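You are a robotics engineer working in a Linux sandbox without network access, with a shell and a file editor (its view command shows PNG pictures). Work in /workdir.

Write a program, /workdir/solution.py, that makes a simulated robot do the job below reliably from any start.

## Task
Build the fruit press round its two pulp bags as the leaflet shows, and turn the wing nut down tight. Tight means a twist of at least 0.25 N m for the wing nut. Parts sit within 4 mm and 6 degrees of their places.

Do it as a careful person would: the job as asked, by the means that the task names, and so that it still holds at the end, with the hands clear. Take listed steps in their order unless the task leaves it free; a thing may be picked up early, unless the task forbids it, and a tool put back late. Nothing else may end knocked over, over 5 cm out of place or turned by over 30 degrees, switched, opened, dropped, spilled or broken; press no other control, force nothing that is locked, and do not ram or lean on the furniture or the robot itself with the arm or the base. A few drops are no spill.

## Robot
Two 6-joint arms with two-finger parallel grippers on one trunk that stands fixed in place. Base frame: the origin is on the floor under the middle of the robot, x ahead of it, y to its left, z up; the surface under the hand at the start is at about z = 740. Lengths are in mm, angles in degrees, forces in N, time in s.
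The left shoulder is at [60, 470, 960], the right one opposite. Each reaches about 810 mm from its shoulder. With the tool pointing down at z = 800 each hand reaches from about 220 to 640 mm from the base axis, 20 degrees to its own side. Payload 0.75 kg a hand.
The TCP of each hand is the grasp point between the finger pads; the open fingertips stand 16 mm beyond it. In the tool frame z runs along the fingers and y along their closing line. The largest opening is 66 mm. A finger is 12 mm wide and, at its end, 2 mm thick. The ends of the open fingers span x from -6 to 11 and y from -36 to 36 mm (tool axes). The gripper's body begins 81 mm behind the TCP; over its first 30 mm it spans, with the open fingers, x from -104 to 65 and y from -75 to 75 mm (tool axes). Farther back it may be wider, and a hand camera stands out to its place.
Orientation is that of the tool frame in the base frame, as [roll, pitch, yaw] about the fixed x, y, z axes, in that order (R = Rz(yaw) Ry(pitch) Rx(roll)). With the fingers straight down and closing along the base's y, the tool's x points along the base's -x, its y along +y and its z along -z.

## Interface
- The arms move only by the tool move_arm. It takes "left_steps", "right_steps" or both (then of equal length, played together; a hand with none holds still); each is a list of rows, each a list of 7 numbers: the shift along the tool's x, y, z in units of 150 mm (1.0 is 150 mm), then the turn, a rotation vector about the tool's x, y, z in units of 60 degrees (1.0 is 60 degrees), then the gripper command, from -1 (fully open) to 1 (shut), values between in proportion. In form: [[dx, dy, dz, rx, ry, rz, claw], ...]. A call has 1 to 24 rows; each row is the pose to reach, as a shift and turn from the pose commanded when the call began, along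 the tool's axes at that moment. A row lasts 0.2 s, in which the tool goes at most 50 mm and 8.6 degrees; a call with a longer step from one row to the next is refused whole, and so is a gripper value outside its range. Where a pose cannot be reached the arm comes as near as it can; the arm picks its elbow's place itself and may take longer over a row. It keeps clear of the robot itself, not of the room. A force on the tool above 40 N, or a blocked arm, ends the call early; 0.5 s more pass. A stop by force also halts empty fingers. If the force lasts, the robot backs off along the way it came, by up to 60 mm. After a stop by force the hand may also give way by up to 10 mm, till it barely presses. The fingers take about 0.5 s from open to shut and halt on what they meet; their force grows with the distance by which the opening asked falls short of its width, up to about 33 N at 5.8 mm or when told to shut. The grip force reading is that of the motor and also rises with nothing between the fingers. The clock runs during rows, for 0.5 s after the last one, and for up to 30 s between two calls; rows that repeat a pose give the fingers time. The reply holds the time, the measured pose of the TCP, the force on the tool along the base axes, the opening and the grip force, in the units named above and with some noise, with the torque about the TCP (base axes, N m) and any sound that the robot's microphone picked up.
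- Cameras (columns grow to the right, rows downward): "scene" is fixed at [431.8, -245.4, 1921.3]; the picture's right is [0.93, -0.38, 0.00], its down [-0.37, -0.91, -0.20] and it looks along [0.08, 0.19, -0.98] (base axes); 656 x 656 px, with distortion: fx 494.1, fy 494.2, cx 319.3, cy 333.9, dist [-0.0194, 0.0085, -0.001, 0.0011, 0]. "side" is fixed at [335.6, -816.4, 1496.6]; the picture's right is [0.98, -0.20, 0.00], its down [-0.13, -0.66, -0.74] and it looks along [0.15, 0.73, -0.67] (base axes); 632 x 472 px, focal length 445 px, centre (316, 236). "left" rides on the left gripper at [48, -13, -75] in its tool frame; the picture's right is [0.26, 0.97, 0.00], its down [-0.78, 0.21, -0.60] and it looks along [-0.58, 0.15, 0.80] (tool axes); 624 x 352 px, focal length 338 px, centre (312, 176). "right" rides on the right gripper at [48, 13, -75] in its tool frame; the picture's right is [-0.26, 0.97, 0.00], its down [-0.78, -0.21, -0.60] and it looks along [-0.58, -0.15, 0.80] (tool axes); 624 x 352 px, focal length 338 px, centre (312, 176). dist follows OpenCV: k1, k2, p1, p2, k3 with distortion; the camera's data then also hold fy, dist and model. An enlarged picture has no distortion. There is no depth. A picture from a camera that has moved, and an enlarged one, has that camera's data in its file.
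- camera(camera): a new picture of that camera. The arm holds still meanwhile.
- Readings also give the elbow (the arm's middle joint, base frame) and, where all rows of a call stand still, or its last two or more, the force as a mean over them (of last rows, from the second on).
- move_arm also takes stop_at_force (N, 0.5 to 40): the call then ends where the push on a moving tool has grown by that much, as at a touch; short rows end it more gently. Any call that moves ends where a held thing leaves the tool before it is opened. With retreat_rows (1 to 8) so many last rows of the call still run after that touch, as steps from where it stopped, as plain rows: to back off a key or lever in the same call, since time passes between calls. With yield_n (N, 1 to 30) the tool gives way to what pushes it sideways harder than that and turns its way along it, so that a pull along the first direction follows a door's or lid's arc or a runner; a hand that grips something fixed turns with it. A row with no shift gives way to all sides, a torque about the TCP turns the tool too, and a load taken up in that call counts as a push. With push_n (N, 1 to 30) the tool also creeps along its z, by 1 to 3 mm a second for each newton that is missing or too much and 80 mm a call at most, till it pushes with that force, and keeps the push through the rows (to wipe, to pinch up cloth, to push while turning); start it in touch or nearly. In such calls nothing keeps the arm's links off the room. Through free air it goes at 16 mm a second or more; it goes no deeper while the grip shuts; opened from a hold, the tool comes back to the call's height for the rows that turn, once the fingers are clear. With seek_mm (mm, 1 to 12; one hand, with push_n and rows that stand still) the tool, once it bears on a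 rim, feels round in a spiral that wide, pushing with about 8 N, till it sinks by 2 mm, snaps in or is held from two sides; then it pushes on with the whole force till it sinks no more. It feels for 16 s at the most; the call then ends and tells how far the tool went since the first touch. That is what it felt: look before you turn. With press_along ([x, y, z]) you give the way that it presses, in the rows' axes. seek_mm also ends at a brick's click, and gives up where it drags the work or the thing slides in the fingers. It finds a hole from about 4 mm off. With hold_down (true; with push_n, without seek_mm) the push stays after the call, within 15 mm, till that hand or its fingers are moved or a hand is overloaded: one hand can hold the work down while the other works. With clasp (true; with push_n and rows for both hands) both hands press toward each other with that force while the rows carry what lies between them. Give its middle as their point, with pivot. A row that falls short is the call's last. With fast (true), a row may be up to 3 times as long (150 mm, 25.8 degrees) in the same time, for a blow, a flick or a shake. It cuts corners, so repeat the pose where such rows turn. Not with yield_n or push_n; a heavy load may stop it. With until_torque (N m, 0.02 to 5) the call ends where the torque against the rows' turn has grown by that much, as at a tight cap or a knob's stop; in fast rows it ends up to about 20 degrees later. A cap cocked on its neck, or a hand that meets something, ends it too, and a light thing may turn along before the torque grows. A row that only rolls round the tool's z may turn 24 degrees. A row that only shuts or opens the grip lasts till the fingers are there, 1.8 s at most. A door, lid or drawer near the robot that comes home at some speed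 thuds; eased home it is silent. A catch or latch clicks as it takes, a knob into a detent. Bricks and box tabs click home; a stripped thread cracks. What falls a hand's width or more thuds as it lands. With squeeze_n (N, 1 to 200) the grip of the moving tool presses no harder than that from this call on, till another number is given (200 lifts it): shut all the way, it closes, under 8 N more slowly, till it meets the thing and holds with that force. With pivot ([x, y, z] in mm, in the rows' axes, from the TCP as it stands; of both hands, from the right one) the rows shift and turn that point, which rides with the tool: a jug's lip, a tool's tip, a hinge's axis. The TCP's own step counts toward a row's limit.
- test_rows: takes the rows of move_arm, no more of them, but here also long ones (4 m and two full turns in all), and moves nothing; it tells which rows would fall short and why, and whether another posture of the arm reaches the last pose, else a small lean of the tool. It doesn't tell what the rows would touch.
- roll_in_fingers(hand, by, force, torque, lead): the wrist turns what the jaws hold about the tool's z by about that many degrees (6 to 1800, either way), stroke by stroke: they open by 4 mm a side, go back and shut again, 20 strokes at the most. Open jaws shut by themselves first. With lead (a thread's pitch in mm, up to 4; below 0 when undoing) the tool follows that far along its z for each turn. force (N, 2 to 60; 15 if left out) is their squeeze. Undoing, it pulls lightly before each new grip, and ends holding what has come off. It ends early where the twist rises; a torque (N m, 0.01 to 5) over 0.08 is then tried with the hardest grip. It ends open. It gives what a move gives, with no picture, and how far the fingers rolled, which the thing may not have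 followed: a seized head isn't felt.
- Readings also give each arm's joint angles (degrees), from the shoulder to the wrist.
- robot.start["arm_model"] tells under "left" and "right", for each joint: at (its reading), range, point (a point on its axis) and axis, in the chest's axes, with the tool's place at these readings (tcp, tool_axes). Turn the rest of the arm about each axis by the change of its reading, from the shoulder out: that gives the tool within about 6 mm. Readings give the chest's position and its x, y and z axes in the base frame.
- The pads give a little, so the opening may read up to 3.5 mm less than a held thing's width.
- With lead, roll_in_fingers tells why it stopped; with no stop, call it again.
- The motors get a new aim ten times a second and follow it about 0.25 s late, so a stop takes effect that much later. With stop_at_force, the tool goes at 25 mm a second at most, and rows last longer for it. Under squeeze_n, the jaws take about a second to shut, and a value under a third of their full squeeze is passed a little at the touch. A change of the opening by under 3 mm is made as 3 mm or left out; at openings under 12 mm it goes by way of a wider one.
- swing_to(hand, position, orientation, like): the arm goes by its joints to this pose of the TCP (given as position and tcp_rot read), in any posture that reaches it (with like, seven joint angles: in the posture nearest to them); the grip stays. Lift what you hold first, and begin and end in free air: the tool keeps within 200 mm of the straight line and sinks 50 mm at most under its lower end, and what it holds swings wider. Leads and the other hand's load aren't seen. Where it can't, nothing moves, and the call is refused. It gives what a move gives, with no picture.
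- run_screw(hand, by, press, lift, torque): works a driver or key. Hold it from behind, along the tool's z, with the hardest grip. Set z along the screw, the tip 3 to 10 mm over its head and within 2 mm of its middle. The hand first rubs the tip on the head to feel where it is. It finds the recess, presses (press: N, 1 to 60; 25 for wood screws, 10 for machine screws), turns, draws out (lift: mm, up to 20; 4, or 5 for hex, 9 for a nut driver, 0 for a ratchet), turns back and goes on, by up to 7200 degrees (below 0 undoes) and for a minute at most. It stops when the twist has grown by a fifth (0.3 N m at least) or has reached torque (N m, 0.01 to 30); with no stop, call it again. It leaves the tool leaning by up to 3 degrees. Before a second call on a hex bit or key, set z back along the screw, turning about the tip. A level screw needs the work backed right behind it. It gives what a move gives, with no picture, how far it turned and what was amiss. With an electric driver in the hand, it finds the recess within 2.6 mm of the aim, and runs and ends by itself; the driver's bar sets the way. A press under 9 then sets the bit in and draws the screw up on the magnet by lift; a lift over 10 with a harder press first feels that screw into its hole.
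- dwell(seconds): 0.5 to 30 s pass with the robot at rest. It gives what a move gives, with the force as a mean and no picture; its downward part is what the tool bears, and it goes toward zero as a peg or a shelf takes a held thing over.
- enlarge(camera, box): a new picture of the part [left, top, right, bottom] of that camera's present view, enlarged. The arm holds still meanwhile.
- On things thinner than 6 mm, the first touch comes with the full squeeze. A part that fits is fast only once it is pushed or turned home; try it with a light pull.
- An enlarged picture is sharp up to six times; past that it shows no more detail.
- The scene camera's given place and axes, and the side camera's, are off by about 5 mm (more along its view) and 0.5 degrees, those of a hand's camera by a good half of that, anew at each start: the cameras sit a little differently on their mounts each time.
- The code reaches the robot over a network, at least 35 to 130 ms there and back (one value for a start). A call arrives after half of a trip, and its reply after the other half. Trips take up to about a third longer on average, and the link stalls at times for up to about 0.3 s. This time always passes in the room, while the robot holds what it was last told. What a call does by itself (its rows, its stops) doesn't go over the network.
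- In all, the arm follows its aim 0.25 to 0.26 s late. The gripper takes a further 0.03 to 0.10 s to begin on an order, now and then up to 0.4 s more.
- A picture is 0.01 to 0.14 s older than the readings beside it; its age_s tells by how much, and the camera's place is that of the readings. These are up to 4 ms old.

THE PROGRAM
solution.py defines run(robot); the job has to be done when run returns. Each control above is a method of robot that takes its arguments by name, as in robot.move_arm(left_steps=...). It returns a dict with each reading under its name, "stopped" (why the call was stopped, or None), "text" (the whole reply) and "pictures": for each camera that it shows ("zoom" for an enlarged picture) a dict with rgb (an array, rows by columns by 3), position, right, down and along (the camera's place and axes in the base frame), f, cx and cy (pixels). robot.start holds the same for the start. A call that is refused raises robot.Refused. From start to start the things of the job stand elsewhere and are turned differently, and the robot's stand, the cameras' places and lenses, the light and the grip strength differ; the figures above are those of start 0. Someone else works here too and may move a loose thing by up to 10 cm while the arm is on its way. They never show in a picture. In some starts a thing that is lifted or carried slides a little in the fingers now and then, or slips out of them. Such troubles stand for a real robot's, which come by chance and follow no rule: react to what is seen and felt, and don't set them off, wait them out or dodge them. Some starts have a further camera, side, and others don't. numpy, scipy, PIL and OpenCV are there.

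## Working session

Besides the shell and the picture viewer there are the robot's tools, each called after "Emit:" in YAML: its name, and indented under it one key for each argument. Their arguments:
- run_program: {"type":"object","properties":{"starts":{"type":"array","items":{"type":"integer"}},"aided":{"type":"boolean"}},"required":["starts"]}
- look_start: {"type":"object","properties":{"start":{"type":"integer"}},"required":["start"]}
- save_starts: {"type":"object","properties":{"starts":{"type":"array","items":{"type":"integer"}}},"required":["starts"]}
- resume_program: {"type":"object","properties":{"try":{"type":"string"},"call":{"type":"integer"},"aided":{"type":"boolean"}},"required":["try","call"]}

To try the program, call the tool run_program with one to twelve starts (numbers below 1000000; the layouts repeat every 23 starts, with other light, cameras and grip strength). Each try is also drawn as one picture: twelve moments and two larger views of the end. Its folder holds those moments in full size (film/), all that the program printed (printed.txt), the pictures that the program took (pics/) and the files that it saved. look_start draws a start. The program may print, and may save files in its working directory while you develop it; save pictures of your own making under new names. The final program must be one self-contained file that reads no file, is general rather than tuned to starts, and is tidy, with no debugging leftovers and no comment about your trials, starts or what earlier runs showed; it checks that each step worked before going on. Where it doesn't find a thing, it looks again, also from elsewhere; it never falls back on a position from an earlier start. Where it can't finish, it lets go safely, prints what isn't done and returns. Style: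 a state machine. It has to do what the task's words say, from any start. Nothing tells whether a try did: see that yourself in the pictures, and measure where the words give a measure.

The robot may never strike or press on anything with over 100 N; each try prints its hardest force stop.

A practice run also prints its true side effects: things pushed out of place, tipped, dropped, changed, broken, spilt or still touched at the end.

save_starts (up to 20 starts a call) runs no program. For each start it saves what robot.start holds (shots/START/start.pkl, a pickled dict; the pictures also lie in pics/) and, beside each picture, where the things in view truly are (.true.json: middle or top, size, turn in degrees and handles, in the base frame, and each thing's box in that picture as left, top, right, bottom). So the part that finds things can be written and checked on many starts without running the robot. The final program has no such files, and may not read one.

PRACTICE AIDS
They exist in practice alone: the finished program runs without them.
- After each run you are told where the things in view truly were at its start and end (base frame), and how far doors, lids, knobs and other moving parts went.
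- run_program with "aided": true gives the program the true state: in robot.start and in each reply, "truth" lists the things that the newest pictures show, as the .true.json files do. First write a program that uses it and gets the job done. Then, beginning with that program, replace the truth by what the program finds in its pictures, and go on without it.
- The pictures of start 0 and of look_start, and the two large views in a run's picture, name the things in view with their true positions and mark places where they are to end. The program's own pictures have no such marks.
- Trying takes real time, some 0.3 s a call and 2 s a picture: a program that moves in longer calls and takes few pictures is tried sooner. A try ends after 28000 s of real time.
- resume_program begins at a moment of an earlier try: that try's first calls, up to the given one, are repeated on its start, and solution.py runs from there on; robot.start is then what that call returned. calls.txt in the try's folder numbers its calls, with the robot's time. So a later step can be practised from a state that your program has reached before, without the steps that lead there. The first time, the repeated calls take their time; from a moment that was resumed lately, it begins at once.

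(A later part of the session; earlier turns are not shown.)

```bash
cd /workdir; ls; ls runs | tail -20; wc -l src/*; cat st; cat lg
```

```text
build.sh
dev.py
devlog.py
devstarts.py
dv.py
exp1.py
exp2.py
exp3.py
exp4.py
exp5.py
exp6.py
exp_arm.py
exp_arm2.py
exp_ba.py
exp_ba2.py
exp_fit.py
fv.py
kin.py
lg
lib.py
mock.py
mock0.py
off.py
pics
py
rs.py
runs
shots
solution.py
src
st
start0
tmp
tools_mont.py
tools_sub.py
024_start48
024_start51
024_start55
024_start56
024_start60
024_start61
024_start72
024_start73
025_start100
025_start101
025_start103
025_start104
025_start105
025_start108
025_start110
025_start111
025_start112
025_start114
025_start98
025_start99
   296 src/10_geometry.py
    21 src/20_kit.py
   152 src/25_parts.py
   347 src/30_vision.py
   151 src/35_finder.py
   208 src/40_arm_model.py
   254 src/45_arm.py
   424 src/50_planner.py
   160 src/52_nudging.py
    19 src/55_leaflet.py
   189 src/60_cell.py
   347 src/70_skills.py
   141 src/75_nut.py
   224 src/80_machine.py
  2933 total
#!/bin/bash
# st run start [from to]: states and troubles only
./lg $1 $2 ${3:-0} ${4:-99999} | grep -E "^[0-9]+s c[0-9]+ (PICK|NUDGE|ADJUST|EXAMINE|HAND_OVER|PUT|LAY_DOWN|PRINT|SURVEY|STOPPED|REFUSED|CRANK |TWIST )" | sed -E 's/ (stave|bag|hoop|board|block|plate|nut|sleeve) (take|put|pass take|nudge)//; s/ way\[[^]]*\]//; s/ in\[\[.*score/ score/; s/; the commanded.*//; s/move_arm stopped in //' | cut -c1-${W:-150}
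#!/bin/bash
# lg run start from to : compact log
awk -v a=${3:-0} -v b=${4:-99999} '{c=substr($2,2)+0; if(c>=a&&c<=b) print}' /workdir/runs/$(printf %03d $1)_start$2/log.txt | sed -E 's/ u[0-9]+ +/ /; s/\[ +/[/g; s/ +/ /g; s/\. / /g; s/\.\]/]/g; s/, /,/g' | cut -c1-${W:-230}
```

```bash
cd /workdir; cat src/70_skills.py
```

```text
# ---------------------------------------------------------------- handling parts

# How far off a part may be at first and at worst: on the bench, in the other hand, in the jaws, in the press.
ON_BENCH = (2.5, 2.5, 2, 2.5, 2.5, 3), (10, 10, 4, 6, 6, 12)
OFFERED = (2, 2, 2, 2.5, 2.5, 2.5), (6, 6, 6, 10, 10, 10)
IN_JAWS = (2.5, 1.5, 2.5, 3, 4, 3), (7, 3, 7, 9, 18, 9)
JUST_SEEN = (1.5, 1.5, 1.5, 1.5, 2, 1.5), (5, 3, 5, 5, 15, 5)
IN_PLACE = (2, 2, 2, 2, 2, 3), (7, 7, 14, 10, 10, 10)
# A bag shows only its top in the press, but stands upright there.
UPRIGHT = (3, 3, 2, 0.3, 0.3, 4), IN_PLACE[1]
# How far off a part may be that has slipped in the jaws, and a stave in its slot.
ASTRAY, LEANING = (8, 2, 8, 5, 7, 5), (1.5, 1.5, 0.5, 1.5, 1.5, 2)
# How far a bag drifts away from the hand as it drops into the press.
DRIFT = 1.2
# The parts that can be shifted once they lie in the press, and the misfit up to which a part sits well.
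SHIFTABLE, WELL = (BAG, BOARD, BLOCK), 0.7


def in_place(part):
    return UPRIGHT if part.kind is BAG else IN_PLACE


def check_hold(arm):
    """Makes sure that the load is still between the jaws."""
    if arm.opening < 4:
        kind = arm.load.kind
        arm.hold(None)
        raise Trouble(f"the {kind.name} has left the {arm.hand} hand")


def close_in(cell, taking, sigmas, cover):
    """From the outer end of its way in, an arm comes up to the part, measuring it as it goes.
    The farther the part seems to be from where it was, the more clearly it has to show."""
    arm, part, views = taking.arm, taking.part, []
    guess, obstacles = Part(part.kind, part.pose), cell.obstacles(part)
    for offset in taking.way.shifts[::-1]:
        arm.glide(shift(offset) @ taking.tool)
        views.append(arm.picture(cover))
        views[-1].doubt = Calibration.SCATTER
        seen = cell.measure(guess, views, shift(guess.middle), *sigmas, obstacles)
        found = seen.quality > CLEAR_FIT + np.interp(np.linalg.norm(seen.middle - guess.middle), (10, 20), (0, 0.2))
        if found:
            part.pose = seen.pose
    if not found:
        raise Trouble(f"the {part.kind.name} is not where it was")
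    if (obstacles + cover).gap(hand_points(taking.tool, taking.opening), HAND_BALLS[:, 3], 0).min() < -4:
        raise Trouble(f"the {part.kind.name} lies otherwise than it seemed")
    arm.settle(shift(taking.way.shifts[0]) @ taking.tool, PAD, 3.0, 3, 1.0)
    arm.glide(taking.tool, pace=10)


def take(cell, taking, sigmas, cover):
    """An arm closes in on the part and grips it."""
    arm, part = taking.arm, taking.part
    close_in(cell, taking, sigmas, cover)
    arm.settle(taking.tool, PAD, 1.5, 2)
    if np.linalg.norm(arm.miss(taking.tool, PAD)) > 7:
        raise Trouble(f"the {arm.hand} hand meets something on its way to the {part.kind.name}")
    grasp = inv(part.pose) @ arm.tool
    arm.set_jaws(0)
    arm.width = taking.width
    if not -8 < arm.opening - arm.width < 9:
        raise Trouble(f"the {arm.hand} hand did not get hold of the {part.kind.name}")
    arm.hold(Part(part.kind, inv(grasp)))


def load_views(cell, arm):
    """Views of the load from the hand's own camera and from the scene camera."""
    check_hold(arm)
    other = cell.other(arm).solids()
    views = [arm.picture(other), cell.zoom(arm.held.middle, 120, (arm.solids() + other).grown(3))]
    views[0].doubt, views[1].doubt = np.zeros((6, 6)), 4 * views[1].doubt
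    return views


def seat(arm, T):
    """Notes that the load is at the world pose T."""
    arm.load.pose, arm.width = inv(arm.tool) @ T, max(arm.width, arm.opening + 1)
    # A block's two sides differ by less than a picture shows; the opening tells which one the jaws hold.
    if arm.load.kind is BLOCK and (arm.opening > 22.1) != (abs(arm.load.pose[1, 2]) > 0.7):
        arm.load.pose = arm.load.pose @ turn(Y, 90)


def look_in_hand(cell, arm, grasp=None):
    """Finds how the load sits in the jaws, which may have squared it to a grasp.
    Tells whether it shows clearly, and much as it was when they shut."""
    views, before = load_views(cell, arm), arm.load.pose
    expected = Part(arm.load.kind, arm.tool @ (before if grasp is None else inv(grasp)))
    seen = cell.measure(expected, views, arm.tool @ shift(PAD), *IN_JAWS, Solids())
    seat(arm, seen.pose if seen.quality > CLEAR_FIT else expected.pose)
    return seen.quality > CLEAR_FIT and gone(arm.tool @ before, seen.pose) < 12


def examine(cell, arm):
    """Holds the load out in two postures, and finds it however it has swivelled or slid in the jaws."""
    cell.park(cell.other(arm))
    tools, q = plan_showing(arm, cell.obstacles())
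    cell.travel(arm, q)
    views = []
    for tool in tools:
        before = arm.tool
        arm.glide(tool, spin=7)
        for view in views:
            view.move(arm.tool @ inv(before))
        views += load_views(cell, arm)
    kind, pad = arm.load.kind, arm.tool @ shift(PAD)
    fits = {angle: Fit(kind.edges, pad @ turn(Y, angle) @ inv(pad) @ arm.held.pose, views, pad, spread(ASTRAY),
                       body=kind.core).solve((6, 4, 3, 2), count=480, keep=2) for angle in range(-180, 180, 15)}
    worth = {fit: fit.merit - 0.2 * fit.count - abs(angle) / 25 for angle, fit in fits.items()
             if HAND_SOLID.distance(apply(inv(arm.tool) @ fit.pose, kind.dots), 0).min() > -3}
    best = max(worth, key=worth.get, default=None)
    if not best or best.quality < CLEAR_FIT * kind.contrast:
        raise Trouble(f"the {kind.name} does not show clearly in the hand")
    seat(arm, best.pose)


def back_off(cell, arm, liked, extra=Solids()):
    """Moves an arm, with its load, out of a tight spot."""
    way = way_out(arm, arm.tool, arm.q, arm.opening, cell.obstacles() + extra, liked, arm.load)
    try:
        arm.glide(*(way.outward(arm.tool) if way else [shift(50 * unit(liked[0])) @ arm.tool]))
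    except OutOfReach:
        arm.swing(arm.q + 7 * LIFT)


def pick(cell, taking):
    """Picks a part up; tells whether it sits in the jaws as planned."""
    arm = taking.arm
    arm.set_jaws(taking.opening)
    cell.travel(arm, taking.way.q[-1], taking.way.q)
    take(cell, taking, ON_BENCH, cell.other(arm).solids())
    cell.loose.remove(taking.part)
    back_off(cell, arm, [Z])
    return look_in_hand(cell, arm, taking.grasp)


def hover(cell, nudge, sigmas):
    """Brings the fingertips to just off the part."""
    arm = nudge.arm
    arm.set_jaws(nudge.opening)
    cell.travel(arm, nudge.way.q[-1], nudge.way.q)
    close_in(cell, nudge, sigmas, cell.other(arm).solids())
    arm.settle(nudge.tool, FINGERTIP, 1.5, 2)


def drag(nudge, stroke, tolerance):
    """Touches the part and makes a stroke, aiming farther and farther till the fingertips have got there."""
    arm, force = nudge.arm, -5 * Z * (unit(nudge.touch)[2] < -0.5)
    arm.glide(shift(nudge.touch) @ nudge.tool, pace=6, forces=force)
    aim = there = shift(stroke) @ arm.tool
    for _ in range(10):
        arm.glide(aim, pace=6 if aim is there else 50, forces=force)
        miss = arm.miss(there, FINGERTIP) * [1, 1, 0]
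        if np.linalg.norm(miss) < tolerance:
            break
        aim = shift(-miss.clip(-10, 10)) @ aim
    arm.glide(arm.tool, forces=force)
    arm.glide(arm.tool, shift(-nudge.touch) @ arm.tool, forces=0 * Z)


def nudge_part(cell, nudge):
    """Slides a part along the bench, or stands it up."""
    arm, part = nudge.arm, nudge.part
    change, axes = nudge.outcome @ inv(part.pose), [unit(nudge.stroke), -Z]
    hover(cell, nudge, ON_BENCH)
    if nudge.tips:
        arm.glide(*shift(nudge.touch + TIPPING[:, :2] @ axes) @ nudge.tool, pace=7.5, forces=TIPPING[:, 2:] @ axes)
    else:
        drag(nudge, nudge.stroke, min(np.linalg.norm(nudge.stroke) / 5, 6))
    part.pose, part.quality = change @ part.pose, 0.0
    back_off(cell, arm, backward(arm.tool))


def adjust(cell, nudge, goal):
    """Drags a part in the press to its goal."""
    hover(cell, nudge, in_place(nudge.part))
    tip = apply(nudge.tool, FINGERTIP[None])
    drag(nudge, (apply(goal @ inv(nudge.part.pose), tip) - tip)[0] * [1, 1, 0], 0.8)
    back_off(cell, nudge.arm, backward(nudge.arm.tool))


def hand_over(cell, giver, q, taking):
    """The giver holds its load out at the readings q, and the other arm takes it; tells whether it sits as planned."""
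    taker = taking.arm
    if giver.room(q, taker.solids()) < 25:
        cell.park(taker)
    cell.travel(giver, q)
    giver.glide(giver.calibration.tool(q))
    if not look_in_hand(cell, giver):
        raise Trouble(f"the {giver.load.kind.name} has moved in the hand")
    taking.part.pose = giver.held.pose
    taker.set_jaws(taking.opening)
    if not cell.go(taker, taking.way.q[-1]):
        raise Trouble(f"the {taker.hand} arm finds no way to the other hand")
    try:
        take(cell, taking, OFFERED, giver.solids())
    finally:
        giver.load.pose = inv(giver.tool) @ taking.part.pose
    giver.hold(None)
    giver.set_jaws(giver.width + 2 * STAND_OFF)
    back_off(cell, giver, backward(giver.tool)[1:], taker.solids() + taker.held.solids)
    taker.glide(taker.tool)
    return look_in_hand(cell, taker, taking.grasp)


def measure_load(cell, arm, sigmas):
    """Finds the load next to the press, so that the arm's readings tell where it is; gives the views."""
    check_hold(arm)
    views = cell.press_views(arm.held.solids)
    seen = cell.measure(arm.held, views, arm.tool @ shift(PAD), *sigmas, cell.cover)
    if seen.quality < CLEAR_FIT:
        raise Trouble(f"the {seen.kind.name} does not show clearly in the hand")
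    arm.load.pose = inv(arm.tool) @ seen.pose
    return views


def standing_out(cell, views, cover):
    """The directions from the spindle to the staves, first to the one whose top stands out farthest."""
    def reach(stave):
        others = cover + bodies(part for part in cell.built if part is not stave)
        fit = Fit(STAVE.edges, stave.pose, views, shift(stave.middle), spread(LEANING), others, STAVE.core)
        corners = apply(inv(cell.press) @ fit.solve((4, 3, 2), count=240).pose, STAVE.corners)
        return np.hypot(*corners[corners[:, 2] > stave.middle[2], :2].T).max()

    staves = sorted((part for part in cell.built if part.kind is STAVE), key=reach, reverse=True)
    return [unit((stave.middle - cell.press[:3, 3]) * [1, 1, 0]) for stave in staves]


def gathering(arm, tool, way, beyond):
    """Tool poses that bring the hoop down tilted, outside of the stave in the direction way, draw that stave inward,
    and level the hoop over the others; None if they are out of reach. With the tool at tool, the hoop is in its place."""
    middle = (tool @ arm.load.pose)[:3, 3]
    for tilt in (6, 4.5, 3):
        tilts, offsets, heights = np.array([(tilt, 4.5, 26), (tilt, 4.5, 14 + tilt / 3), (tilt, -beyond, 14 + tilt / 3), (0, -beyond, 10)]).T
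        tools = shift(middle + np.outer(offsets, way) + np.outer(heights, Z)) @ turn(np.cross(Z, way), tilts) @ shift(-middle) @ tool
        if np.isfinite(postures(arm, tools[None])[1][0, int(arm.q[4] < 0)]):
            return tools
    return None


def gather_staves(arm, tools):
    for tool in tools[:-1]:
        arm.glide(tool, pace=5, spin=2)
        arm.settle(tool, arm.load.middle, 1.3, 2, 0.6)
    arm.glide(tools[-1], pace=5, spin=2, free=False)


def let_go(arm, putting):
    arm.hold(None)
    arm.set_jaws(arm.width + 2 * LET_GO)
    arm.glide(*putting.way_back.outward(arm.tool))


def put(cell, arm, job, putting, placed):
    """From the outer end of its way in, an arm sets the load into its place, trying again where it catches,
    and lets it go; placed is the part there."""
    kind, other, place = job.kind, cell.other(arm), inv(cell.press) @ putting.goal
    foot = -np.ptp(apply(place, kind.corners)[:, 2]) / 2 * place[2, :3]

    def tool_at(height, offset=0.0):
        return shift(height * Z + offset) @ cell.press @ place @ inv(arm.load.pose)

    def load_point(point):
        return apply(arm.load.pose, point[None])[0]

    sweep, poised = putting.sweep, Part(kind, shift(job.poised * Z) @ putting.goal)
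    edges = poised.edges.points
    cell.watch(other, edges[np.argsort(edges[:, 2])[:2 * len(edges) // 3]][::2],
               cell.cover + arm.solids(arm.joints(tool_at(job.poised), sweep[0])),
               Solids.union(arm.solids(q) for q in sweep) + poised.solids + arm.held.solids)
    arm.glide(tool_at(job.poised + 4, putting.way_in.shifts[1]))
    planned = arm.load.pose
    measure_load(cell, arm, IN_JAWS)
    if gone(planned, arm.load.pose) > 10:
        raise Trouble(f"the {kind.name} has moved in the hand")
    arm.glide(tool_at(job.poised + 4, putting.way_in.shifts[0]), tool_at(job.poised + 4))
    first = max(job.entry - 12, putting.drop)
    for attempt in range(6):
        views, dither = measure_load(cell, arm, JUST_SEEN), 0.4 * attempt * heading(137 * attempt)
        tilted = None
        if kind is HOOP and attempt != 2:
            tilted = gathering(arm, tool_at(0), standing_out(cell, views, arm.held.solids)[attempt // 4], 0.5 * attempt)
        if tilted is not None:
            gather_staves(arm, tilted)
        else:
            arm.glide(tool_at(job.poised, dither))
            arm.settle(tool_at(job.poised, dither), load_point(foot), job.play)
        heights = np.linspace(first, putting.drop, 1 + int(np.ceil((first - putting.drop) / 45)))
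        if all(arm.lower(tool_at(height, dither), load_point(foot)) for height in heights):
            measure_load(cell, arm, JUST_SEEN)
            miss = arm.miss(tool_at(putting.drop), load_point(foot))
            if miss[2] < 4 and np.hypot(*miss[:2]) < 4:
                if kind is BAG:
                    arm.settle(tool_at(putting.drop, -DRIFT * unit(arm.tool[:3, 2] * [1, 1, 0])), load_point(foot), 1.0, 2)
                placed.pose = cell.press @ place
                return let_go(arm, putting)
        arm.glide(tool_at(job.poised + 4), free=False)
    raise Trouble(f"the {kind.name} does not go into its place")


def lay_down(cell, arm):
    """Sets the load on a free spot of the mat: handily if it can, else as it hangs under the hand."""
    kind = arm.load.kind
    hanging = kind.resting(-arm.load.pose[2, :3])
    for rest in (kind.rests[0], hanging, *kind.rests[1:3], shift(15 * Z) @ hanging):
        job = laying(arm, kind, rest, cell.obstacles())
        putting = plan_putting(arm, arm.load, arm.width, job, cell.obstacles())
        if putting:
            break
    else:
        raise Trouble(f"the {kind.name} cannot be laid down as it is held")
    tool = putting.goal @ inv(arm.load.pose)
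    cell.travel(arm, putting.way_in.q[-1], putting.way_in.q)
    poised = shift(job.poised * Z) @ tool
    arm.glide(*putting.way_in.outward(poised)[::-1], poised)
    arm.glide(shift(putting.drop * Z) @ tool, pace=7, free=False)
    laid = Part(kind, shift(putting.goal[2, 3] * Z - arm.held.middle[2] * Z) @ arm.held.pose)
    cell.loose.append(laid)
    let_go(arm, putting)
    return laid


def misfit(seen, goal):
    """How far a part is off its goal, in units of what is allowed: along the level, and out of it.
    Heights show least well, and a ring may have any turn."""
    x, y, z, roll, pitch, yaw = twist(shift(-goal[:3, 3]) @ seen.pose @ pose(goal[:3, :3].T))
    yaw = 0 if seen.kind in (SLEEVE, HOOP, NUT) else abs(yaw)
    return max(np.hypot(x, y) / 4, yaw / 6), max((abs(z) - 0.7) / 4, np.hypot(roll, pitch) / 6)


def inspect(cell, part):
    """The part as it sits at or near its place in the press. While it does not seem to sit well,
    each arm in turn takes a closer look."""
    place = inv(cell.press) @ part.pose
    others = turn(Z, np.array([30, 60, 90, 120, 150])) if part.kind is NUT else np.zeros((0, 4, 4))
    for arm in (None, *sorted(cell.arms, key=lambda arm: -arm.tool[0, 3])):
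        if arm:
            cell.park(cell.other(arm), part.solids)
            cell.watch(arm, part.edges.points[::2], cell.cover, Solids(), part.solids)
        views = cell.press_views(part.solids)
        part.pose = cell.press @ place
        seen = cell.measure(part, views, shift(part.middle), *in_place(part), cell.cover, part.pose @ others)
        if seen.quality > CLEAR_FIT and max(misfit(seen, part.pose)) < (1 if arm else WELL):
            break
    return seen
```

```bash
cd /workdir; cat src/80_machine.py; cat src/60_cell.py
```

```text
# ---------------------------------------------------------------- the state machine

class State(enum.Enum):
    (START, SURVEY, CHOOSE, NUDGE, PICK, EXAMINE, CARRY, HAND_OVER, PUT, LAY_DOWN, CHECK, ADJUST, CRANK, TIGHTEN,
     RECOVER, FINISH, END) = range(17)


class Builder:
    """Works through the leaflet. Each state is a method that returns the next state."""
    # How many setbacks it takes for one part, and in all, before it gives up.
    PATIENCE, ENDURANCE = 15, 60

    def __init__(self, robot):
        self.cell, self.jobs, self.tight = Cell(robot), list(LEAFLET), False
        self.plan = self.values = self.placed = self.spot = self.troubled = None
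        self.surveys = self.passes = self.adjustments = self.twists = 0
        self.mishaps = self.misses = self.setbacks = self.all_setbacks = 0
        self.failures, self.flaws = [], []

    @property
    def job(self):
        return self.jobs[0].at(self.cell.press)

    @property
    def holder(self):
        return next((arm for arm in self.cell.arms if arm.load), None)

    def run(self, state=State.START):
        while state is not State.END:
            try:
                state = getattr(self, state.name.lower())()
            except (Trouble, self.cell.robot.Refused, ArithmeticError, LookupError, ValueError, cv2.error) as trouble:
                print(f"{state.name}: {trouble}")
                self.troubled, state = state, self.set_back(State.RECOVER)

    def set_back(self, state):
        """Counts a setback; gives the state, or FINISH if there have been too many."""
        self.setbacks, self.all_setbacks = self.setbacks + 1, self.all_setbacks + 1
        return state if self.setbacks < self.PATIENCE and self.all_setbacks < self.ENDURANCE else State.FINISH

    def start(self):
        self.cell.find_press()
        return State.SURVEY

    def survey(self):
        """Looks round the spot where something went otherwise than planned, or else all over the bench."""
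        spot, self.spot = self.spot, None
        self.surveys += 1
        self.cell.survey(30 * heading(137 * self.surveys) * (self.surveys > 1), spot)
        return State.CHOOSE

    def rate_grasps(self):
        self.values = {arm: self.job.values(arm, self.cell.obstacles()) for arm in self.cell.arms}

    def choose(self):
        """Plans to take a part for the next place, or to move one so that it can be taken.
        One that lies on the press goes first; if it is stuck in the place itself, it has to stay."""
        cell, job = self.cell, self.job
        parts = [part for part in cell.loose if part.kind is job.kind]
        if not parts:
            raise Trouble(f"no {job.kind.name} is in view")
        self.rate_grasps()
        on_press = [part for part in parts if np.hypot(*part.middle[:2]) < 100 and part.middle[2] > 800]
        for some in filter(None, (on_press, parts)):
            task = cell.arms, some, job, self.values, cell.obstacles, self.failures
            self.plan = (self.misses % 3 == 2 and plan_nudging(*task)) or plan_taking(*task) or plan_nudging(*task)
            if self.plan:
                return State.NUDGE if isinstance(self.plan, Nudge) else State.PICK
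            for part in on_press:
                if np.linalg.norm(part.middle - job.middle) < 15:
                    cell.loose.remove(part)
                    self.flaws.append(f"set a {part.kind.name} right")
                    return self.build_in(part)
        raise Trouble(f"no {job.kind.name} can be taken")

    def attempt(self, skill):
        """Carries out the plan for a loose part; if that fails, the part has to be found anew."""
        part, tool = self.plan.part, self.plan.tool
        self.spot = part.middle
        try:
            return skill(self.cell, self.plan)
        except Trouble:
            self.failures.append(tool)
            self.misses, part.quality = self.misses + 1, 0.0
            raise

    def nudge(self):
        tool = self.plan.tool
        self.attempt(nudge_part)
        self.failures.append(tool)
        self.misses, self.spot = 0, self.plan.part.middle
        return self.set_back(State.SURVEY)

    def pick(self):
        self.passes = self.mishaps = self.adjustments = 0
        return State.CARRY if self.attempt(pick) else State.EXAMINE

    def examine(self):
        """Finds out how the load sits now. The hoop would swivel if it were held out sideways."""
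        arm = self.holder
        if arm.load.kind is not HOOP:
            examine(self.cell, arm)
        elif not look_in_hand(self.cell, arm) or abs(arm.opening - HOOP_WALL) > 2.2:
            return State.LAY_DOWN
        return State.CARRY

    def carry(self):
        """Plans to put the load in its place, else to pass it to the other hand, else to lay it down."""
        arm, other, obstacles = self.holder, self.cell.other(self.holder), self.cell.obstacles()
        self.placed = self.spot = None
        if self.mishaps >= 3:
            return State.LAY_DOWN
        hold = arm, arm.load, arm.width
        putting, passing = plan_putting(*hold, self.job, obstacles), None
        poor = not self.passes and putting and putting.score < self.values[other].max() - PASSING - 2
        if poor or (not putting and self.passes < 4):
            passing = plan_passing(*hold, other, self.values[other], obstacles)
        if not putting and not passing and self.passes < 3 and arm.load.kind.weight < LIGHT:
            passing = plan_lending(*hold, other, self.values[arm], obstacles)
        self.plan = passing or putting
        return State.HAND_OVER if passing else State.PUT if putting else State.LAY_DOWN

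    def hand_over(self):
        as_planned = hand_over(self.cell, self.holder, *self.plan)
        self.passes += 1
        return State.CARRY if as_planned else State.EXAMINE

    def put(self):
        self.cell.travel(self.holder, self.plan.way_in.q[-1], self.plan.sweep)
        self.placed = Part(self.job.kind, self.plan.goal)
        put(self.cell, self.holder, self.job, self.plan, self.placed)
        return State.CHECK

    def lay_down(self):
        self.spot = lay_down(self.cell, self.holder).middle
        return self.set_back(State.SURVEY)

    def check(self):
        """Measures the part that was just put; it may need shifting, or taking out again."""
        cell, seen = self.cell, inspect(self.cell, self.placed)
        level, height = misfit(seen, self.placed.pose)
        if seen.quality > CLEAR_FIT and seen.kind in SHIFTABLE and WELL < level < 3 and height < 1 and self.adjustments < 3:
            self.plan = plan_adjusting(cell.arms, seen, self.placed.pose, cell.obstacles())
            if self.plan:
                return State.ADJUST
        self.placed = None
        if seen.quality < CLEAR_FIT:
            raise Trouble(f"the {seen.kind.name} is not in its place")
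        if max(level, height) < 1:
            return self.build_in(seen)
        print(f"CHECK: the {seen.kind.name} does not sit right")
        cell.loose.append(seen)
        return self.set_back(State.CHOOSE)

    def adjust(self):
        self.adjustments += 1
        self.cell.loose.append(self.plan.part)
        try:
            adjust(self.cell, self.plan, self.placed.pose)
        finally:
            self.cell.loose.remove(self.plan.part)
        return State.CHECK

    def build_in(self, part):
        self.cell.built.append(part)
        self.jobs.pop(0)
        self.setbacks = self.misses = 0
        return State.CHOOSE if self.jobs else State.CRANK

    def crank(self):
        if thread_left(self.cell) > STROKE:
            crank_nut(self.cell)
        return State.TIGHTEN

    def tighten(self):
        """The nut is tight when, at the end of its thread, it holds out against jaws that bear on its wings."""
        turned, went, resisted = twist_nut(self.cell)
        self.twists += 1
        self.tight = turned - went > ON_WINGS + (0 if resisted else 10) and thread_left(self.cell) < 1
        if self.tight:
            return State.FINISH
        return State.CRANK if went > 8 and self.twists < 40 else self.set_back(State.CRANK)

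    def recover(self):
        """Frees the hands, and finds out what they hold."""
        cell = self.cell
        self.mishaps += 1
        reply = cell.robot.dwell(seconds=0.5)
        for arm in cell.arms:
            arm.read(reply)
            if arm.opening < 4:
                arm.hold(None)
        for arm in sorted(cell.arms, key=lambda arm: arm.load is not None):
            other = cell.other(arm)
            near = other.solids() + bodies(filter(None, (other.load and other.held, not self.holder and self.placed)))
            if not arm.load and arm.claw == 1 and arm.opening > 4:
                arm.set_jaws(arm.opening + 2 * STAND_OFF)
            if arm.room(arm.q, cell.obstacles() + GROUND + near) < 15:
                back_off(cell, arm, [Z] if arm.load else backward(arm.tool), near)
        if self.holder:
            return State.CARRY if self.troubled is State.EXAMINE else State.EXAMINE
        if not self.jobs:
            self.jobs, self.placed = LEAFLET[-1:], cell.built.pop()
        if self.setbacks % 4 == 3:
            self.spot = None
        return State.START if cell.scene is None else State.CHECK if self.placed else State.SURVEY

    def finish(self):
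        """Lets go, clears the hands, and tells what is left to do."""
        steps = [functools.partial(lay_down, self.cell, self.holder)] * (self.holder is not None)
        for step in steps + [functools.partial(self.cell.park, arm) for arm in self.cell.arms]:
            try:
                step()
            except (Trouble, self.cell.robot.Refused) as trouble:
                print(f"FINISH: {trouble}")
        left = self.flaws + [f"fit the {job.kind.name}" for job in self.jobs] + ["tighten the wing nut"] * (not self.tight)
        print("Not done: " + ", ".join(left) if left else "The press is built and the wing nut is tight.")
        return State.END


def run(robot):
    Builder(robot).run()


# ---------------------------------------------------------------- the bench as the robot knows it

# Where the left camera looks at the bench from, and at what (base frame); the right one mirrors it.
LOOKOUTS = np.array([
    [(400, 170, 1090), (540, 20, 800)], [(500, 270, 1050), (540, 50, 790)], [(300, 120, 1030), (470, 40, 780)],
    [(400, 290, 1050), (370, 100, 755)], [(330, 260, 1050), (400, 420, 755)], [(470, 330, 1050), (610, 450, 755)],
    [(540, 400, 1030), (630, 220, 755)]], float)
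UNKNOWN = Solids.box((-300, 400), (-620, 620), (TABLE, 890))
CLEAR_FIT = 0.5


class Cell:
    """The two arms, the scene camera, and the parts that lie loose or are built in, the base first."""

    def __init__(self, robot):
        self.robot, self.arms = robot, [Arm(robot, hand) for hand in HANDS]
        self.loose, self.built, self.stands = [], [Part(BASE, np.eye(4))], RACK_SOLID
        self.scene = self.close_up = None

    @property
    def press(self):
        return self.built[0].pose

    @property
    def cover(self):
        return RACK_SOLID + bodies(self.built)

    def other(self, arm):
        return self.arms[arm is self.arms[0]]

    def obstacles(self, but=None):
        return self.stands + bodies(part for part in self.loose + self.built if part is not but)

    # Moving

    def go(self, arm, q, extra=Solids()):
        """Swings an arm to the readings q, clear of everything; tells whether there was a way."""
        other = self.other(arm)
        extra = extra + other.solids() + (other.held.solids if other.load else Solids())
        stops = route(arm, q, self.obstacles() + GROUND + extra)
        if stops:
            arm.swing(*stops)
        return stops is not None

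    def park(self, arm, extra=Solids()):
        if not arm.parked and not self.go(arm, PARKED, extra):
            raise Trouble(f"the {arm.hand} arm has no way back")

    def travel(self, arm, q, later=(), extra=Solids()):
        """Swings an arm to the readings q; parks the other if it is in the way of this or of later postures."""
        other = self.other(arm)
        if arm.room(np.array([q, *later]), other.solids()).min() < 25 or not self.go(arm, q, extra):
            self.park(other, extra)
            if not self.go(arm, q, extra):
                raise Trouble(f"the {arm.hand} arm finds no way to its work")

    # Looking

    def zoom(self, point, half, cover=Solids()):
        """An enlarged view from the scene camera that reaches half mm to each side of a point."""
        whole = self.robot.start["pictures"]["scene"]
        local = apply(inv(self.scene), point[None])[0] / [1, 1, whole["f"]]
        half, size = half / local[2], np.array(whole["rgb"].shape[1::-1])
        middle = np.clip(local[:2] / local[2] + (whole["cx"], whole["cy"]), half, size - half)
        picture = self.robot.enlarge(camera="scene", box=[*map(float, middle - half), *map(float, middle + half)])
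        view = View.of(picture["pictures"]["zoom"], self.scene, cover)
        view.doubt = spread([0.6, 0.6, 1.5, 0.03, 0.03, 0.1])
        return view

    def find_press(self):
        """Clears the view and sets up the world frame."""
        for arm in self.arms:
            arm.swing(PARKED)
        height, width = self.robot.start["pictures"]["scene"]["rgb"].shape[:2]
        picture = self.robot.enlarge(camera="scene", box=[0, 0, width, height])["pictures"]["zoom"]
        base = find_kit(picture)
        self.scene, self.stands = base @ camera_pose(picture), RACK_SOLID + FURNITURE + TRUNK.at(base)
        for arm in self.arms:
            arm.calibration.base = base

    def overhead(self):
        tiles = [self.zoom(np.array([x, y, MAT]), 205) for y in (-420, -140, 140, 420) for x in (-130, 120)]
        top = View.overhead(tiles, (-300, 290), (-640, 640))
        before, top.doubt = top.T, spread([12, 12, 8, 0.5, 0.5, 0.6])
        if not locate_camera(top, self.built):
            raise Trouble("the scene camera does not show the press clearly")
        self.scene = top.T @ inv(before) @ self.scene
        return top

    def press_zoom(self, cover):
        """An enlarged view of the press. The first places that view for good; later ones follow the press
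        if it has been pushed."""
        view = self.zoom(890 * Z, 140, cover)
        if not self.close_up:
            locate_camera(view, self.built)
            self.close_up = view.T, view.doubt
        view.T, view.doubt = self.close_up[0], np.zeros((6, 6))
        for sigma, coarse in ((1.5, (3, 2)), (18, (16, 10, 6, 3, 2))):
            fit = Fit(BASE.edges, self.press, [view], self.press, spread([sigma, sigma, 0.01, 0.01, 0.01, sigma / 2]),
                      bodies(self.built[1:]), BASE.core).solve(coarse, count=240, keep=2)
            if fit.count < 40 or fit.quality > 0.7:
                break
        if fit.count >= 40 and fit.quality > 0.7 and np.linalg.norm(fit.d) > 0.7:
            push = fit.pose @ inv(self.press)
            for part in self.built:
                part.pose = push @ part.pose
        view.doubt = self.close_up[1]
        return view

    def look_round(self, arm, lookouts):
        """Views of the bench from near some lookouts; each calibrates the arm further."""
        views, missed = [], []
        near = np.array(list(itertools.product((0, -35, -70), (0, 35, -35), (0, -30))), float)
        for eye, target in lookouts:
            q = viewpoint(arm, eye + near, target, lambda place: -np.linalg.norm(place - eye) / 25, self.obstacles() + UNKNOWN)
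            if q is not None and self.go(arm, q, UNKNOWN):
                arm.glide(arm.calibration.tool(q) @ shift(4 * Z))
                views.append(arm.picture())
                missed += [views[-1]] * (not arm.calibrate(views[-1], self.built))
        self.park(arm, UNKNOWN)
        for view in missed:
            arm.calibrate(view, self.built)
        if len(arm.calibration.sightings) < 3:
            raise Trouble(f"the {arm.hand} camera does not show the press clearly")
        return views

    def survey(self, offset, spot=None):
        """Finds the loose parts anew, all over the bench or round a spot; offset shifts the lookouts."""
        for arm in self.arms:
            self.park(arm)
            arm.aim_afresh(PARKED)
        if self.close_up:
            self.press_zoom(Solids())
        top = self.overhead()
        if not self.close_up:
            self.press_zoom(Solids())
        lookouts = np.array([apply(arm.calibration.base, (LOOKOUTS + [offset, 0 * offset]) * [1, SIDE[arm.hand], 1])
                             for arm in self.arms])
        wanted = np.ones(lookouts.shape[:2], bool)
        if spot is not None:
            eyes, targets = lookouts[:, :, 0], lookouts[:, :, 1]
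            cost = angle_between(targets - eyes, spot - eyes) + np.linalg.norm(spot - eyes, axis=2) / 10
            wanted = cost <= np.sort(cost, None)[3]
            targets += (spot - targets) * 0.6
        views = [view for arm, some, chosen in zip(self.arms, lookouts, wanted) for view in self.look_round(arm, some[chosen])]
        self.loose = Finder(top, views, self.built).find(self.loose)

    def watch(self, arm, points, cover, keep_off, extra=Solids()):
        """Brings an arm's camera to where it sees most of some points, well clear of keep_off."""
        target, elevations = points.mean(0), np.radians([25, 40, 55, 70])
        ways = (AROUND[:, None] * np.cos(elevations)[:, None] + np.outer(np.sin(elevations), Z)).reshape(-1, 3)

        def worth(eye):
            return (12 * (1 - cover.hide(points, eye).mean()) - np.linalg.norm(eye - target) / 40
                    - 4 * abs(unit(eye - target)[2] - 0.7))

        q = viewpoint(arm, target + np.vstack([200 * ways, 260 * ways, 330 * ways]), target, worth,
                      self.obstacles() + keep_off + extra, 1.5)
        if q is not None:
            arm.set_jaws(FULL_OPENING)
            if self.go(arm, q, extra):
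                arm.glide(arm.calibration.tool(q) @ shift(3 * Z))

    def press_views(self, load=Solids()):
        """Views of the press from all cameras that face it, placed by the fixed things in them."""
        views = [self.press_zoom(Solids.union(arm.solids() for arm in self.arms).grown(2) + load)]
        views[0].cover = Solids.union(arm.solids() for arm in self.arms).grown(2)
        for arm in self.arms:
            camera = arm.tool @ arm.calibration.mount
            if angle_between(camera[:3, 2], 900 * Z - camera[:3, 3]) < 75 and not arm.parked:
                views.append(arm.picture(self.other(arm).solids()))
                arm.calibrate(views[-1], self.built, load)
        return views

    def measure(self, part, views, frame, sigmas, wide, cover, others=()):
        """The part as the views show it. Beforehand it is known to within sigmas along a frame's axes;
        if it does not show there, it is sought at some other poses and within wide."""
        def fit(start, scatter, coarse, count):
            fit = Fit(part.kind.edges, start, views, frame, spread(scatter), cover, part.kind.core).solve(coarse, count=count)
            return Part(part.kind, fit.pose, fit.quality / part.kind.contrast)

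        best = fit(part.pose, sigmas, (4, 3, 2), 240)
        for search in [*((T, sigmas, (4, 3, 2), 240) for T in others), (part.pose, wide, (10, 6, 4, 3, 2), 960)]:
            if best.quality < 0.68:
                seen = fit(*search)
                best = seen if seen.quality > best.quality + (0.09 if best.quality > CLEAR_FIT else 0.03) else best
        return best
```

```bash
cd /workdir; cat src/25_parts.py src/20_kit.py src/55_leaflet.py
```

```text
# ---------------------------------------------------------------- the parts

class Kind:
    """A sort of part, in a frame about its middle whose z is up in the finished press.

    shape: its convex pieces and its visible edges. weight: in kg. tint: ranges of redness and yellowness
    next to wood. rests: the directions that may point up. twins: the turns that leave it as it is.
    pinches: where the jaws can take it, each as closing line, middle, width and merit; the fingers
    may lean about the closing line by any multiple of lean. contrast: how clearly its edges show.
    """

    def __init__(self, name, count, shape, weight, tint, rests, twins, pinches, lean=10, contrast=1.0):
        self.name, self.count, self.weight, self.pinches = name, count, weight, pinches
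        self.lean, self.contrast = lean, contrast
        self.tint, self.twins = np.array(tint), np.array(twins)
        pieces, self.edges = shape
        self.solids = Solids.union(map(Solids.hull, pieces))
        self.core = self.solids.grown(-0.8 if len(pieces) > 1 else -3.5)
        self.points, self.normals = skin(pieces, 240)
        self.corners = np.unique(np.concatenate(pieces), axis=0)
        self.outline = np.vstack([self.corners, self.edges.points[::max(1, len(self.edges) // 44)]])
        self.dots = np.vstack([self.outline, self.points[::2]])
        self.rests = [self.resting(unit(up)) for up in rests]

    def resting(self, up):
        """The pose in which the part lies on the mat with that side up."""
        R = Rotation.align_vectors([Z], [up])[0].as_matrix()
        return pose(R, (MAT - (self.corners @ up).min()) * Z)

    def matches(self, view, points):
        """Which of the points show this kind's colour in a view."""
        tints = view.colours(points)[:, None, 1:] - view.wood
        return ((tints > self.tint[:, ::2]) & (tints < self.tint[:, 1::2])).all(2).any(1)


class Part:
    def __init__(self, kind, T, quality=1.0):
        self.kind, self.pose, self.quality = kind, T, quality

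    @property
    def solids(self):
        return self.kind.solids.at(self.pose)

    @property
    def core(self):
        return self.kind.core.at(self.pose)

    @property
    def edges(self):
        return self.kind.edges.at(self.pose)

    @property
    def middle(self):
        return self.pose[:3, 3]

    @property
    def points(self):
        return apply(self.pose, np.vstack([self.kind.points, self.kind.edges.points]))


def bodies(parts):
    return Solids.union(part.solids for part in parts)


def spins(count, *flips):
    """The turns about z, and the half turns about other axes, that leave a shape as it is."""
    return [turn(Z, 360 * i / count) @ flip
            for flip in (np.eye(4), *(turn(axis, 180) for axis in flips)) for i in range(count)]


def plain(outline, height, rounding):
    """A prism; its rounded edges make it look smaller than it is."""
    piece = prism(outline, -height / 2, height / 2)
    return [piece], Edges.hull(piece * (1 - np.asarray(rounding) / np.ptp(piece, axis=0)))


def bore(radius, low, high, count=12):
    return Edges.wall(circle(radius, count)[::-1], low, high, "top foot")


def base_shape():
    """The pan with its slotted ring and its spindle, in the world frame."""
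    outer, inner = (circle(apothem / np.cos(np.radians(18)), 10) for apothem in (67.8, 52.6))
    spout = np.array([(-104, 16, 806), (-128.8, 8.1, 793.8), (-128.8, -8.1, 793.8), (-104, -16, 806)])
    pieces = [prism(circle(106, 14), 780, 809), prism(outer, 800, FLOOR), prism(circle(7.2, 12), FLOOR, SPINDLE_TOP),
              np.vstack([spout, spout * [1, 1, 0] + 785 * Z]),
              *(prism(circle(11, 8) + 92 * heading(a)[:2], MAT, 785) for a in (60, 180, 300))]
    return pieces, Edges.union([
        Edges.wall(outer, 0, FLOOR + 1, "top"), Edges.wall(inner, 0, FLOOR - 0.3, "top"),
        Edges.wall(circle(104, 64), 0, 809, "top", 12), Edges.wall(circle(99, 64)[::-1], 0, 809, "top", 12),
        Edges.wall(circle(7, 24), FLOOR + 10, SPINDLE_TOP - 4, "sides", 10),
        *(Edges.line(a, b, Z, normal, 6) for a, b, normal in zip(spout, spout[1:], (Y, -X, -Y)))])


def sleeve_shape():
    return ring(8, 9.6, -40, 40, 8), Edges.wall(circle(9.4, 16), -40, 40, step=12) + bore(8, -40, 40, 16)


def hoop_shape():
    edges = Edges.wall(circle(71.6, 40), -9.5, 9.5, step=12) + bore(55.8, 5, 9.5, 40)
    return ring(55.8, 72, -9.5, 9.5, 20), edges


def plate_shape():
    pieces, edges = plain(oblong(72, 34), 12, (0.2, 0.2, 0.8))
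    return pieces, edges + Edges.wall(circle(8.5, 12)[::-1], 0, 5.6, "top") + Edges.wall(circle(8.5, 12), -5.6, 0, "foot")


def nut_shape():
    wing = np.array([(x, s * y, z) for x, y, *zs in ((14, 7.2, -7.3, 12.6), (45, 4.9, 7.3, 23))
                     for z in zs for s in (1, -1)])
    pieces = [prism(circle(17, 14), -13, 13), wing, wing * [-1, -1, 1]]
    edges = Edges.union([Edges.wall(circle(17, 20), -13, 13), bore(7.5, -13, 13, 10), *map(Edges.hull, pieces[1:])])
    return pieces, edges[Solids.union(map(Solids.hull, pieces)).distance(edges.points) > -1]


def across_segment(radius, cut, zs):
    """Pinches from the flat to the round side of a segment; off its middle they squeeze it out."""
    ys = (0, 10, -10, 15, -15, 19, -19)
    widths = [np.sqrt(radius ** 2 - max(abs(y) - 5, 0) ** 2) - cut for y in ys]
    return [(X, ((width + cut - radius) / 2, y, z), width, -(y / 11) ** 2) for y, width in zip(ys, widths) for z in zs]


WOOD, MIRROR = [(-0.25, 0.25, -0.14, 1)], [(-1, 0.2, -1, 1)]
RED, PULP, IRON = [(0.28, 2, -1, 1), (-0.2, 2, -1, -0.14)], [(-0.08, 0.7, -1, -0.14)], [(-1, 0.0, -1, -0.11)]

BASE = Kind("base", 1, base_shape(), 1.0, RED, [], spins(1), [])
SLEEVE = Kind("sleeve", 1, sleeve_shape(), 0.03, MIRROR, [Z, X], spins(18, X),
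              [(X, (0, 0, z), 19, 0) for z in (0, 14, 24, 31)], 90, 0.78)
STAVE = Kind("stave", 10, plain(oblong(10, 30), 120, 1.05), 0.025, WOOD,
             [X, Z, Y, (1, 0, 1.1), (0, 1, 1.2), (1, 0.45, 0), (1, 0, 0.3)], spins(2, X),
             [(Y, (0, 0, z), 30, merit) for z, merit in ((0, 0), (25, 0), (42, 0), (52, 0), (55, -1))]
             + [(X, (0, y, z), 10, -y / 10) for y in (0, 8) for z in (0, 25, 42, 52)])
HOOP_WALL = 16.2
HOOP = Kind("hoop", 1, hoop_shape(), 0.12, RED, [Z], spins(24),
            [(X, (63.9, 0, z), HOOP_WALL, merit) for z, merit in ((-1, 0), (3, -1))])
BAG = Kind("bag", 2, plain(segment(50.9, 11.9), 86, (0.7, 3.4, 5.6)), 0.15, PULP, [Z, X, -X, (-1, 0.2, 0), (-1, 0.45, 0)], spins(1, X),
           across_segment(50.9, 11.9, (0, 20, 31)), contrast=0.92)
BOARD = Kind("board", 2, plain(segment(51.7, 8.5), 22, (0.8, 1, 1.1)), 0.05, WOOD,
             [Z, (0.45, 0, 1), (-0.45, 0, 1), (0, 0.45, 1), (0, -0.45, 1)], spins(1, X),
             across_segment(51.7, 8.5, (0, 4))
             + [(Z, (x, y, 0), 22, -1) for x, y in ((10, 0), (-11, 0), (-11, 36), (2, 25))])
BLOCK = Kind("block", 2, plain(oblong(22, 80), 24, 0.8), 0.03, WOOD, [Z, Y], spins(2, X),
             [(axis, y * Y + side * np.cross(axis, Y), width, -y / 30)
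              for axis, width in ((X, 22), (Z, 24)) for y in (0, 18, 31) for side in (0, 4)])
PLATE = Kind("plate", 1, plate_shape(), 0.15, IRON, [Z], spins(2, X),
             [(Y, (x, 0, 0), 34, -x / 15) for x in (0, 14, 27)] + [(Z, (26, 0, 0), 12, -2)])
NUT = Kind("nut", 1, nut_shape(), 0.1, RED, [Z, Y, -Z, (0.4, 0, 1), (0, 0.4, 1)], spins(2),
           [(Y, (0, 0, z), 34, 0) for z in (-5, 0, 5)] + [(Y, (33, 0, 10), 12, -2), (Z, (0, 11, 0), 26, -1)])
KINDS = (HOOP, BAG, NUT, PLATE, BOARD, BLOCK, SLEEVE, STAVE)


# ---------------------------------------------------------------- the bench

TABLE, MAT, RACK, FLOOR, SPINDLE_TOP = 740.0, 752.0, 776.0, 818.0, 982.0
MAT_OUTLINE = oblong(330, 860) + [-50, 0]
SOCKETS = [oblong(39.4, 19.2) + [38.2 + x, 258.2 + y] for x in (-33, 33) for y in range(-92, 93, 46)]

GROUND = Solids.box((-255, 600), (-590, 590), (TABLE - 40, TABLE)) + Solids.prism(MAT_OUTLINE, TABLE - 10, MAT)
MAT_COLUMN = Solids.prism(MAT_OUTLINE, 0, 2000)
RACK_SOLID = Solids.union(Solids.prism(outline, MAT - 10, RACK) for outline in SOCKETS)
BENCH = GROUND + RACK_SOLID
BENCH_EDGES = Edges.union([Edges.wall(MAT_OUTLINE, 0, MAT, "top", 16),
                           *(Edges.wall(outline, 0, RACK, "top", 14) for outline in SOCKETS)])
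OTHER_EDGES = Edges.union([Edges.wall(oblong(900, 1180) + [195, 0], 0, TABLE, "top", 30),
                           Edges.wall(MAT_OUTLINE, TABLE, MAT, "foot", 16),
                           *(Edges.wall(outline, MAT, RACK, "foot sides", 14) for outline in SOCKETS),
                           *(Edges.wall(oblong(31.4, 11.4)[::-1] + outline.mean(0), 0, RACK, "top", 14)
                             for outline in SOCKETS)])
# The counter beside the table and the leaflet's stand, with room for what lies on them.
FURNITURE = Solids.box((-300, 600), (-900, -600), (700, 830)) + Solids.box((370, 600), (-320, 320), (700, 1050))


# ---------------------------------------------------------------- the leaflet

def about_spindle(angle, radius, height):
    return turn(Z, angle) @ shift((radius, 0, height))


LEAFLET = [
    Job(SLEEVE, about_spindle(0, 0, 858), 164, [(3, 0), (25, -1.5), (50, -4)], 0.8),
    *(Job(STAVE, about_spindle(angle, 58.3, 852), 27, [(2, 0), (12, -1), (16, -3)], 0.7)
      for angle in (18, -18, 54, -54, 90, -90, 126, -126, 162, -162)),
    Job(HOOP, about_spindle(0, 0, 907), 15, [(0, 0), (4, -1), (8, -2)], 0.8),
    *(Job(BAG, about_spindle(angle, 31.2, 861), 99, [(28, 0), (36, -1), (48, -3)], 1.0) for angle in (0, 180)),
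    *(Job(BOARD, about_spindle(angle, 30.2, 915), 13, [(1, 0), (4, -1), (7, -2.5)], 0.8) for angle in (90, -90)),
    *(Job(BLOCK, about_spindle(angle, 21.5, 938), 3, [(0, 0)], 0.8) for angle in (0, 180)),
    Job(PLATE, about_spindle(0, 0, 956), 32, [(0, 0), (5, -1)], 0.8),
    Job(NUT, about_spindle(np.arange(0, 180, 30), 0, 987.2), 8, [(2, 0)], 0.6),
]
```

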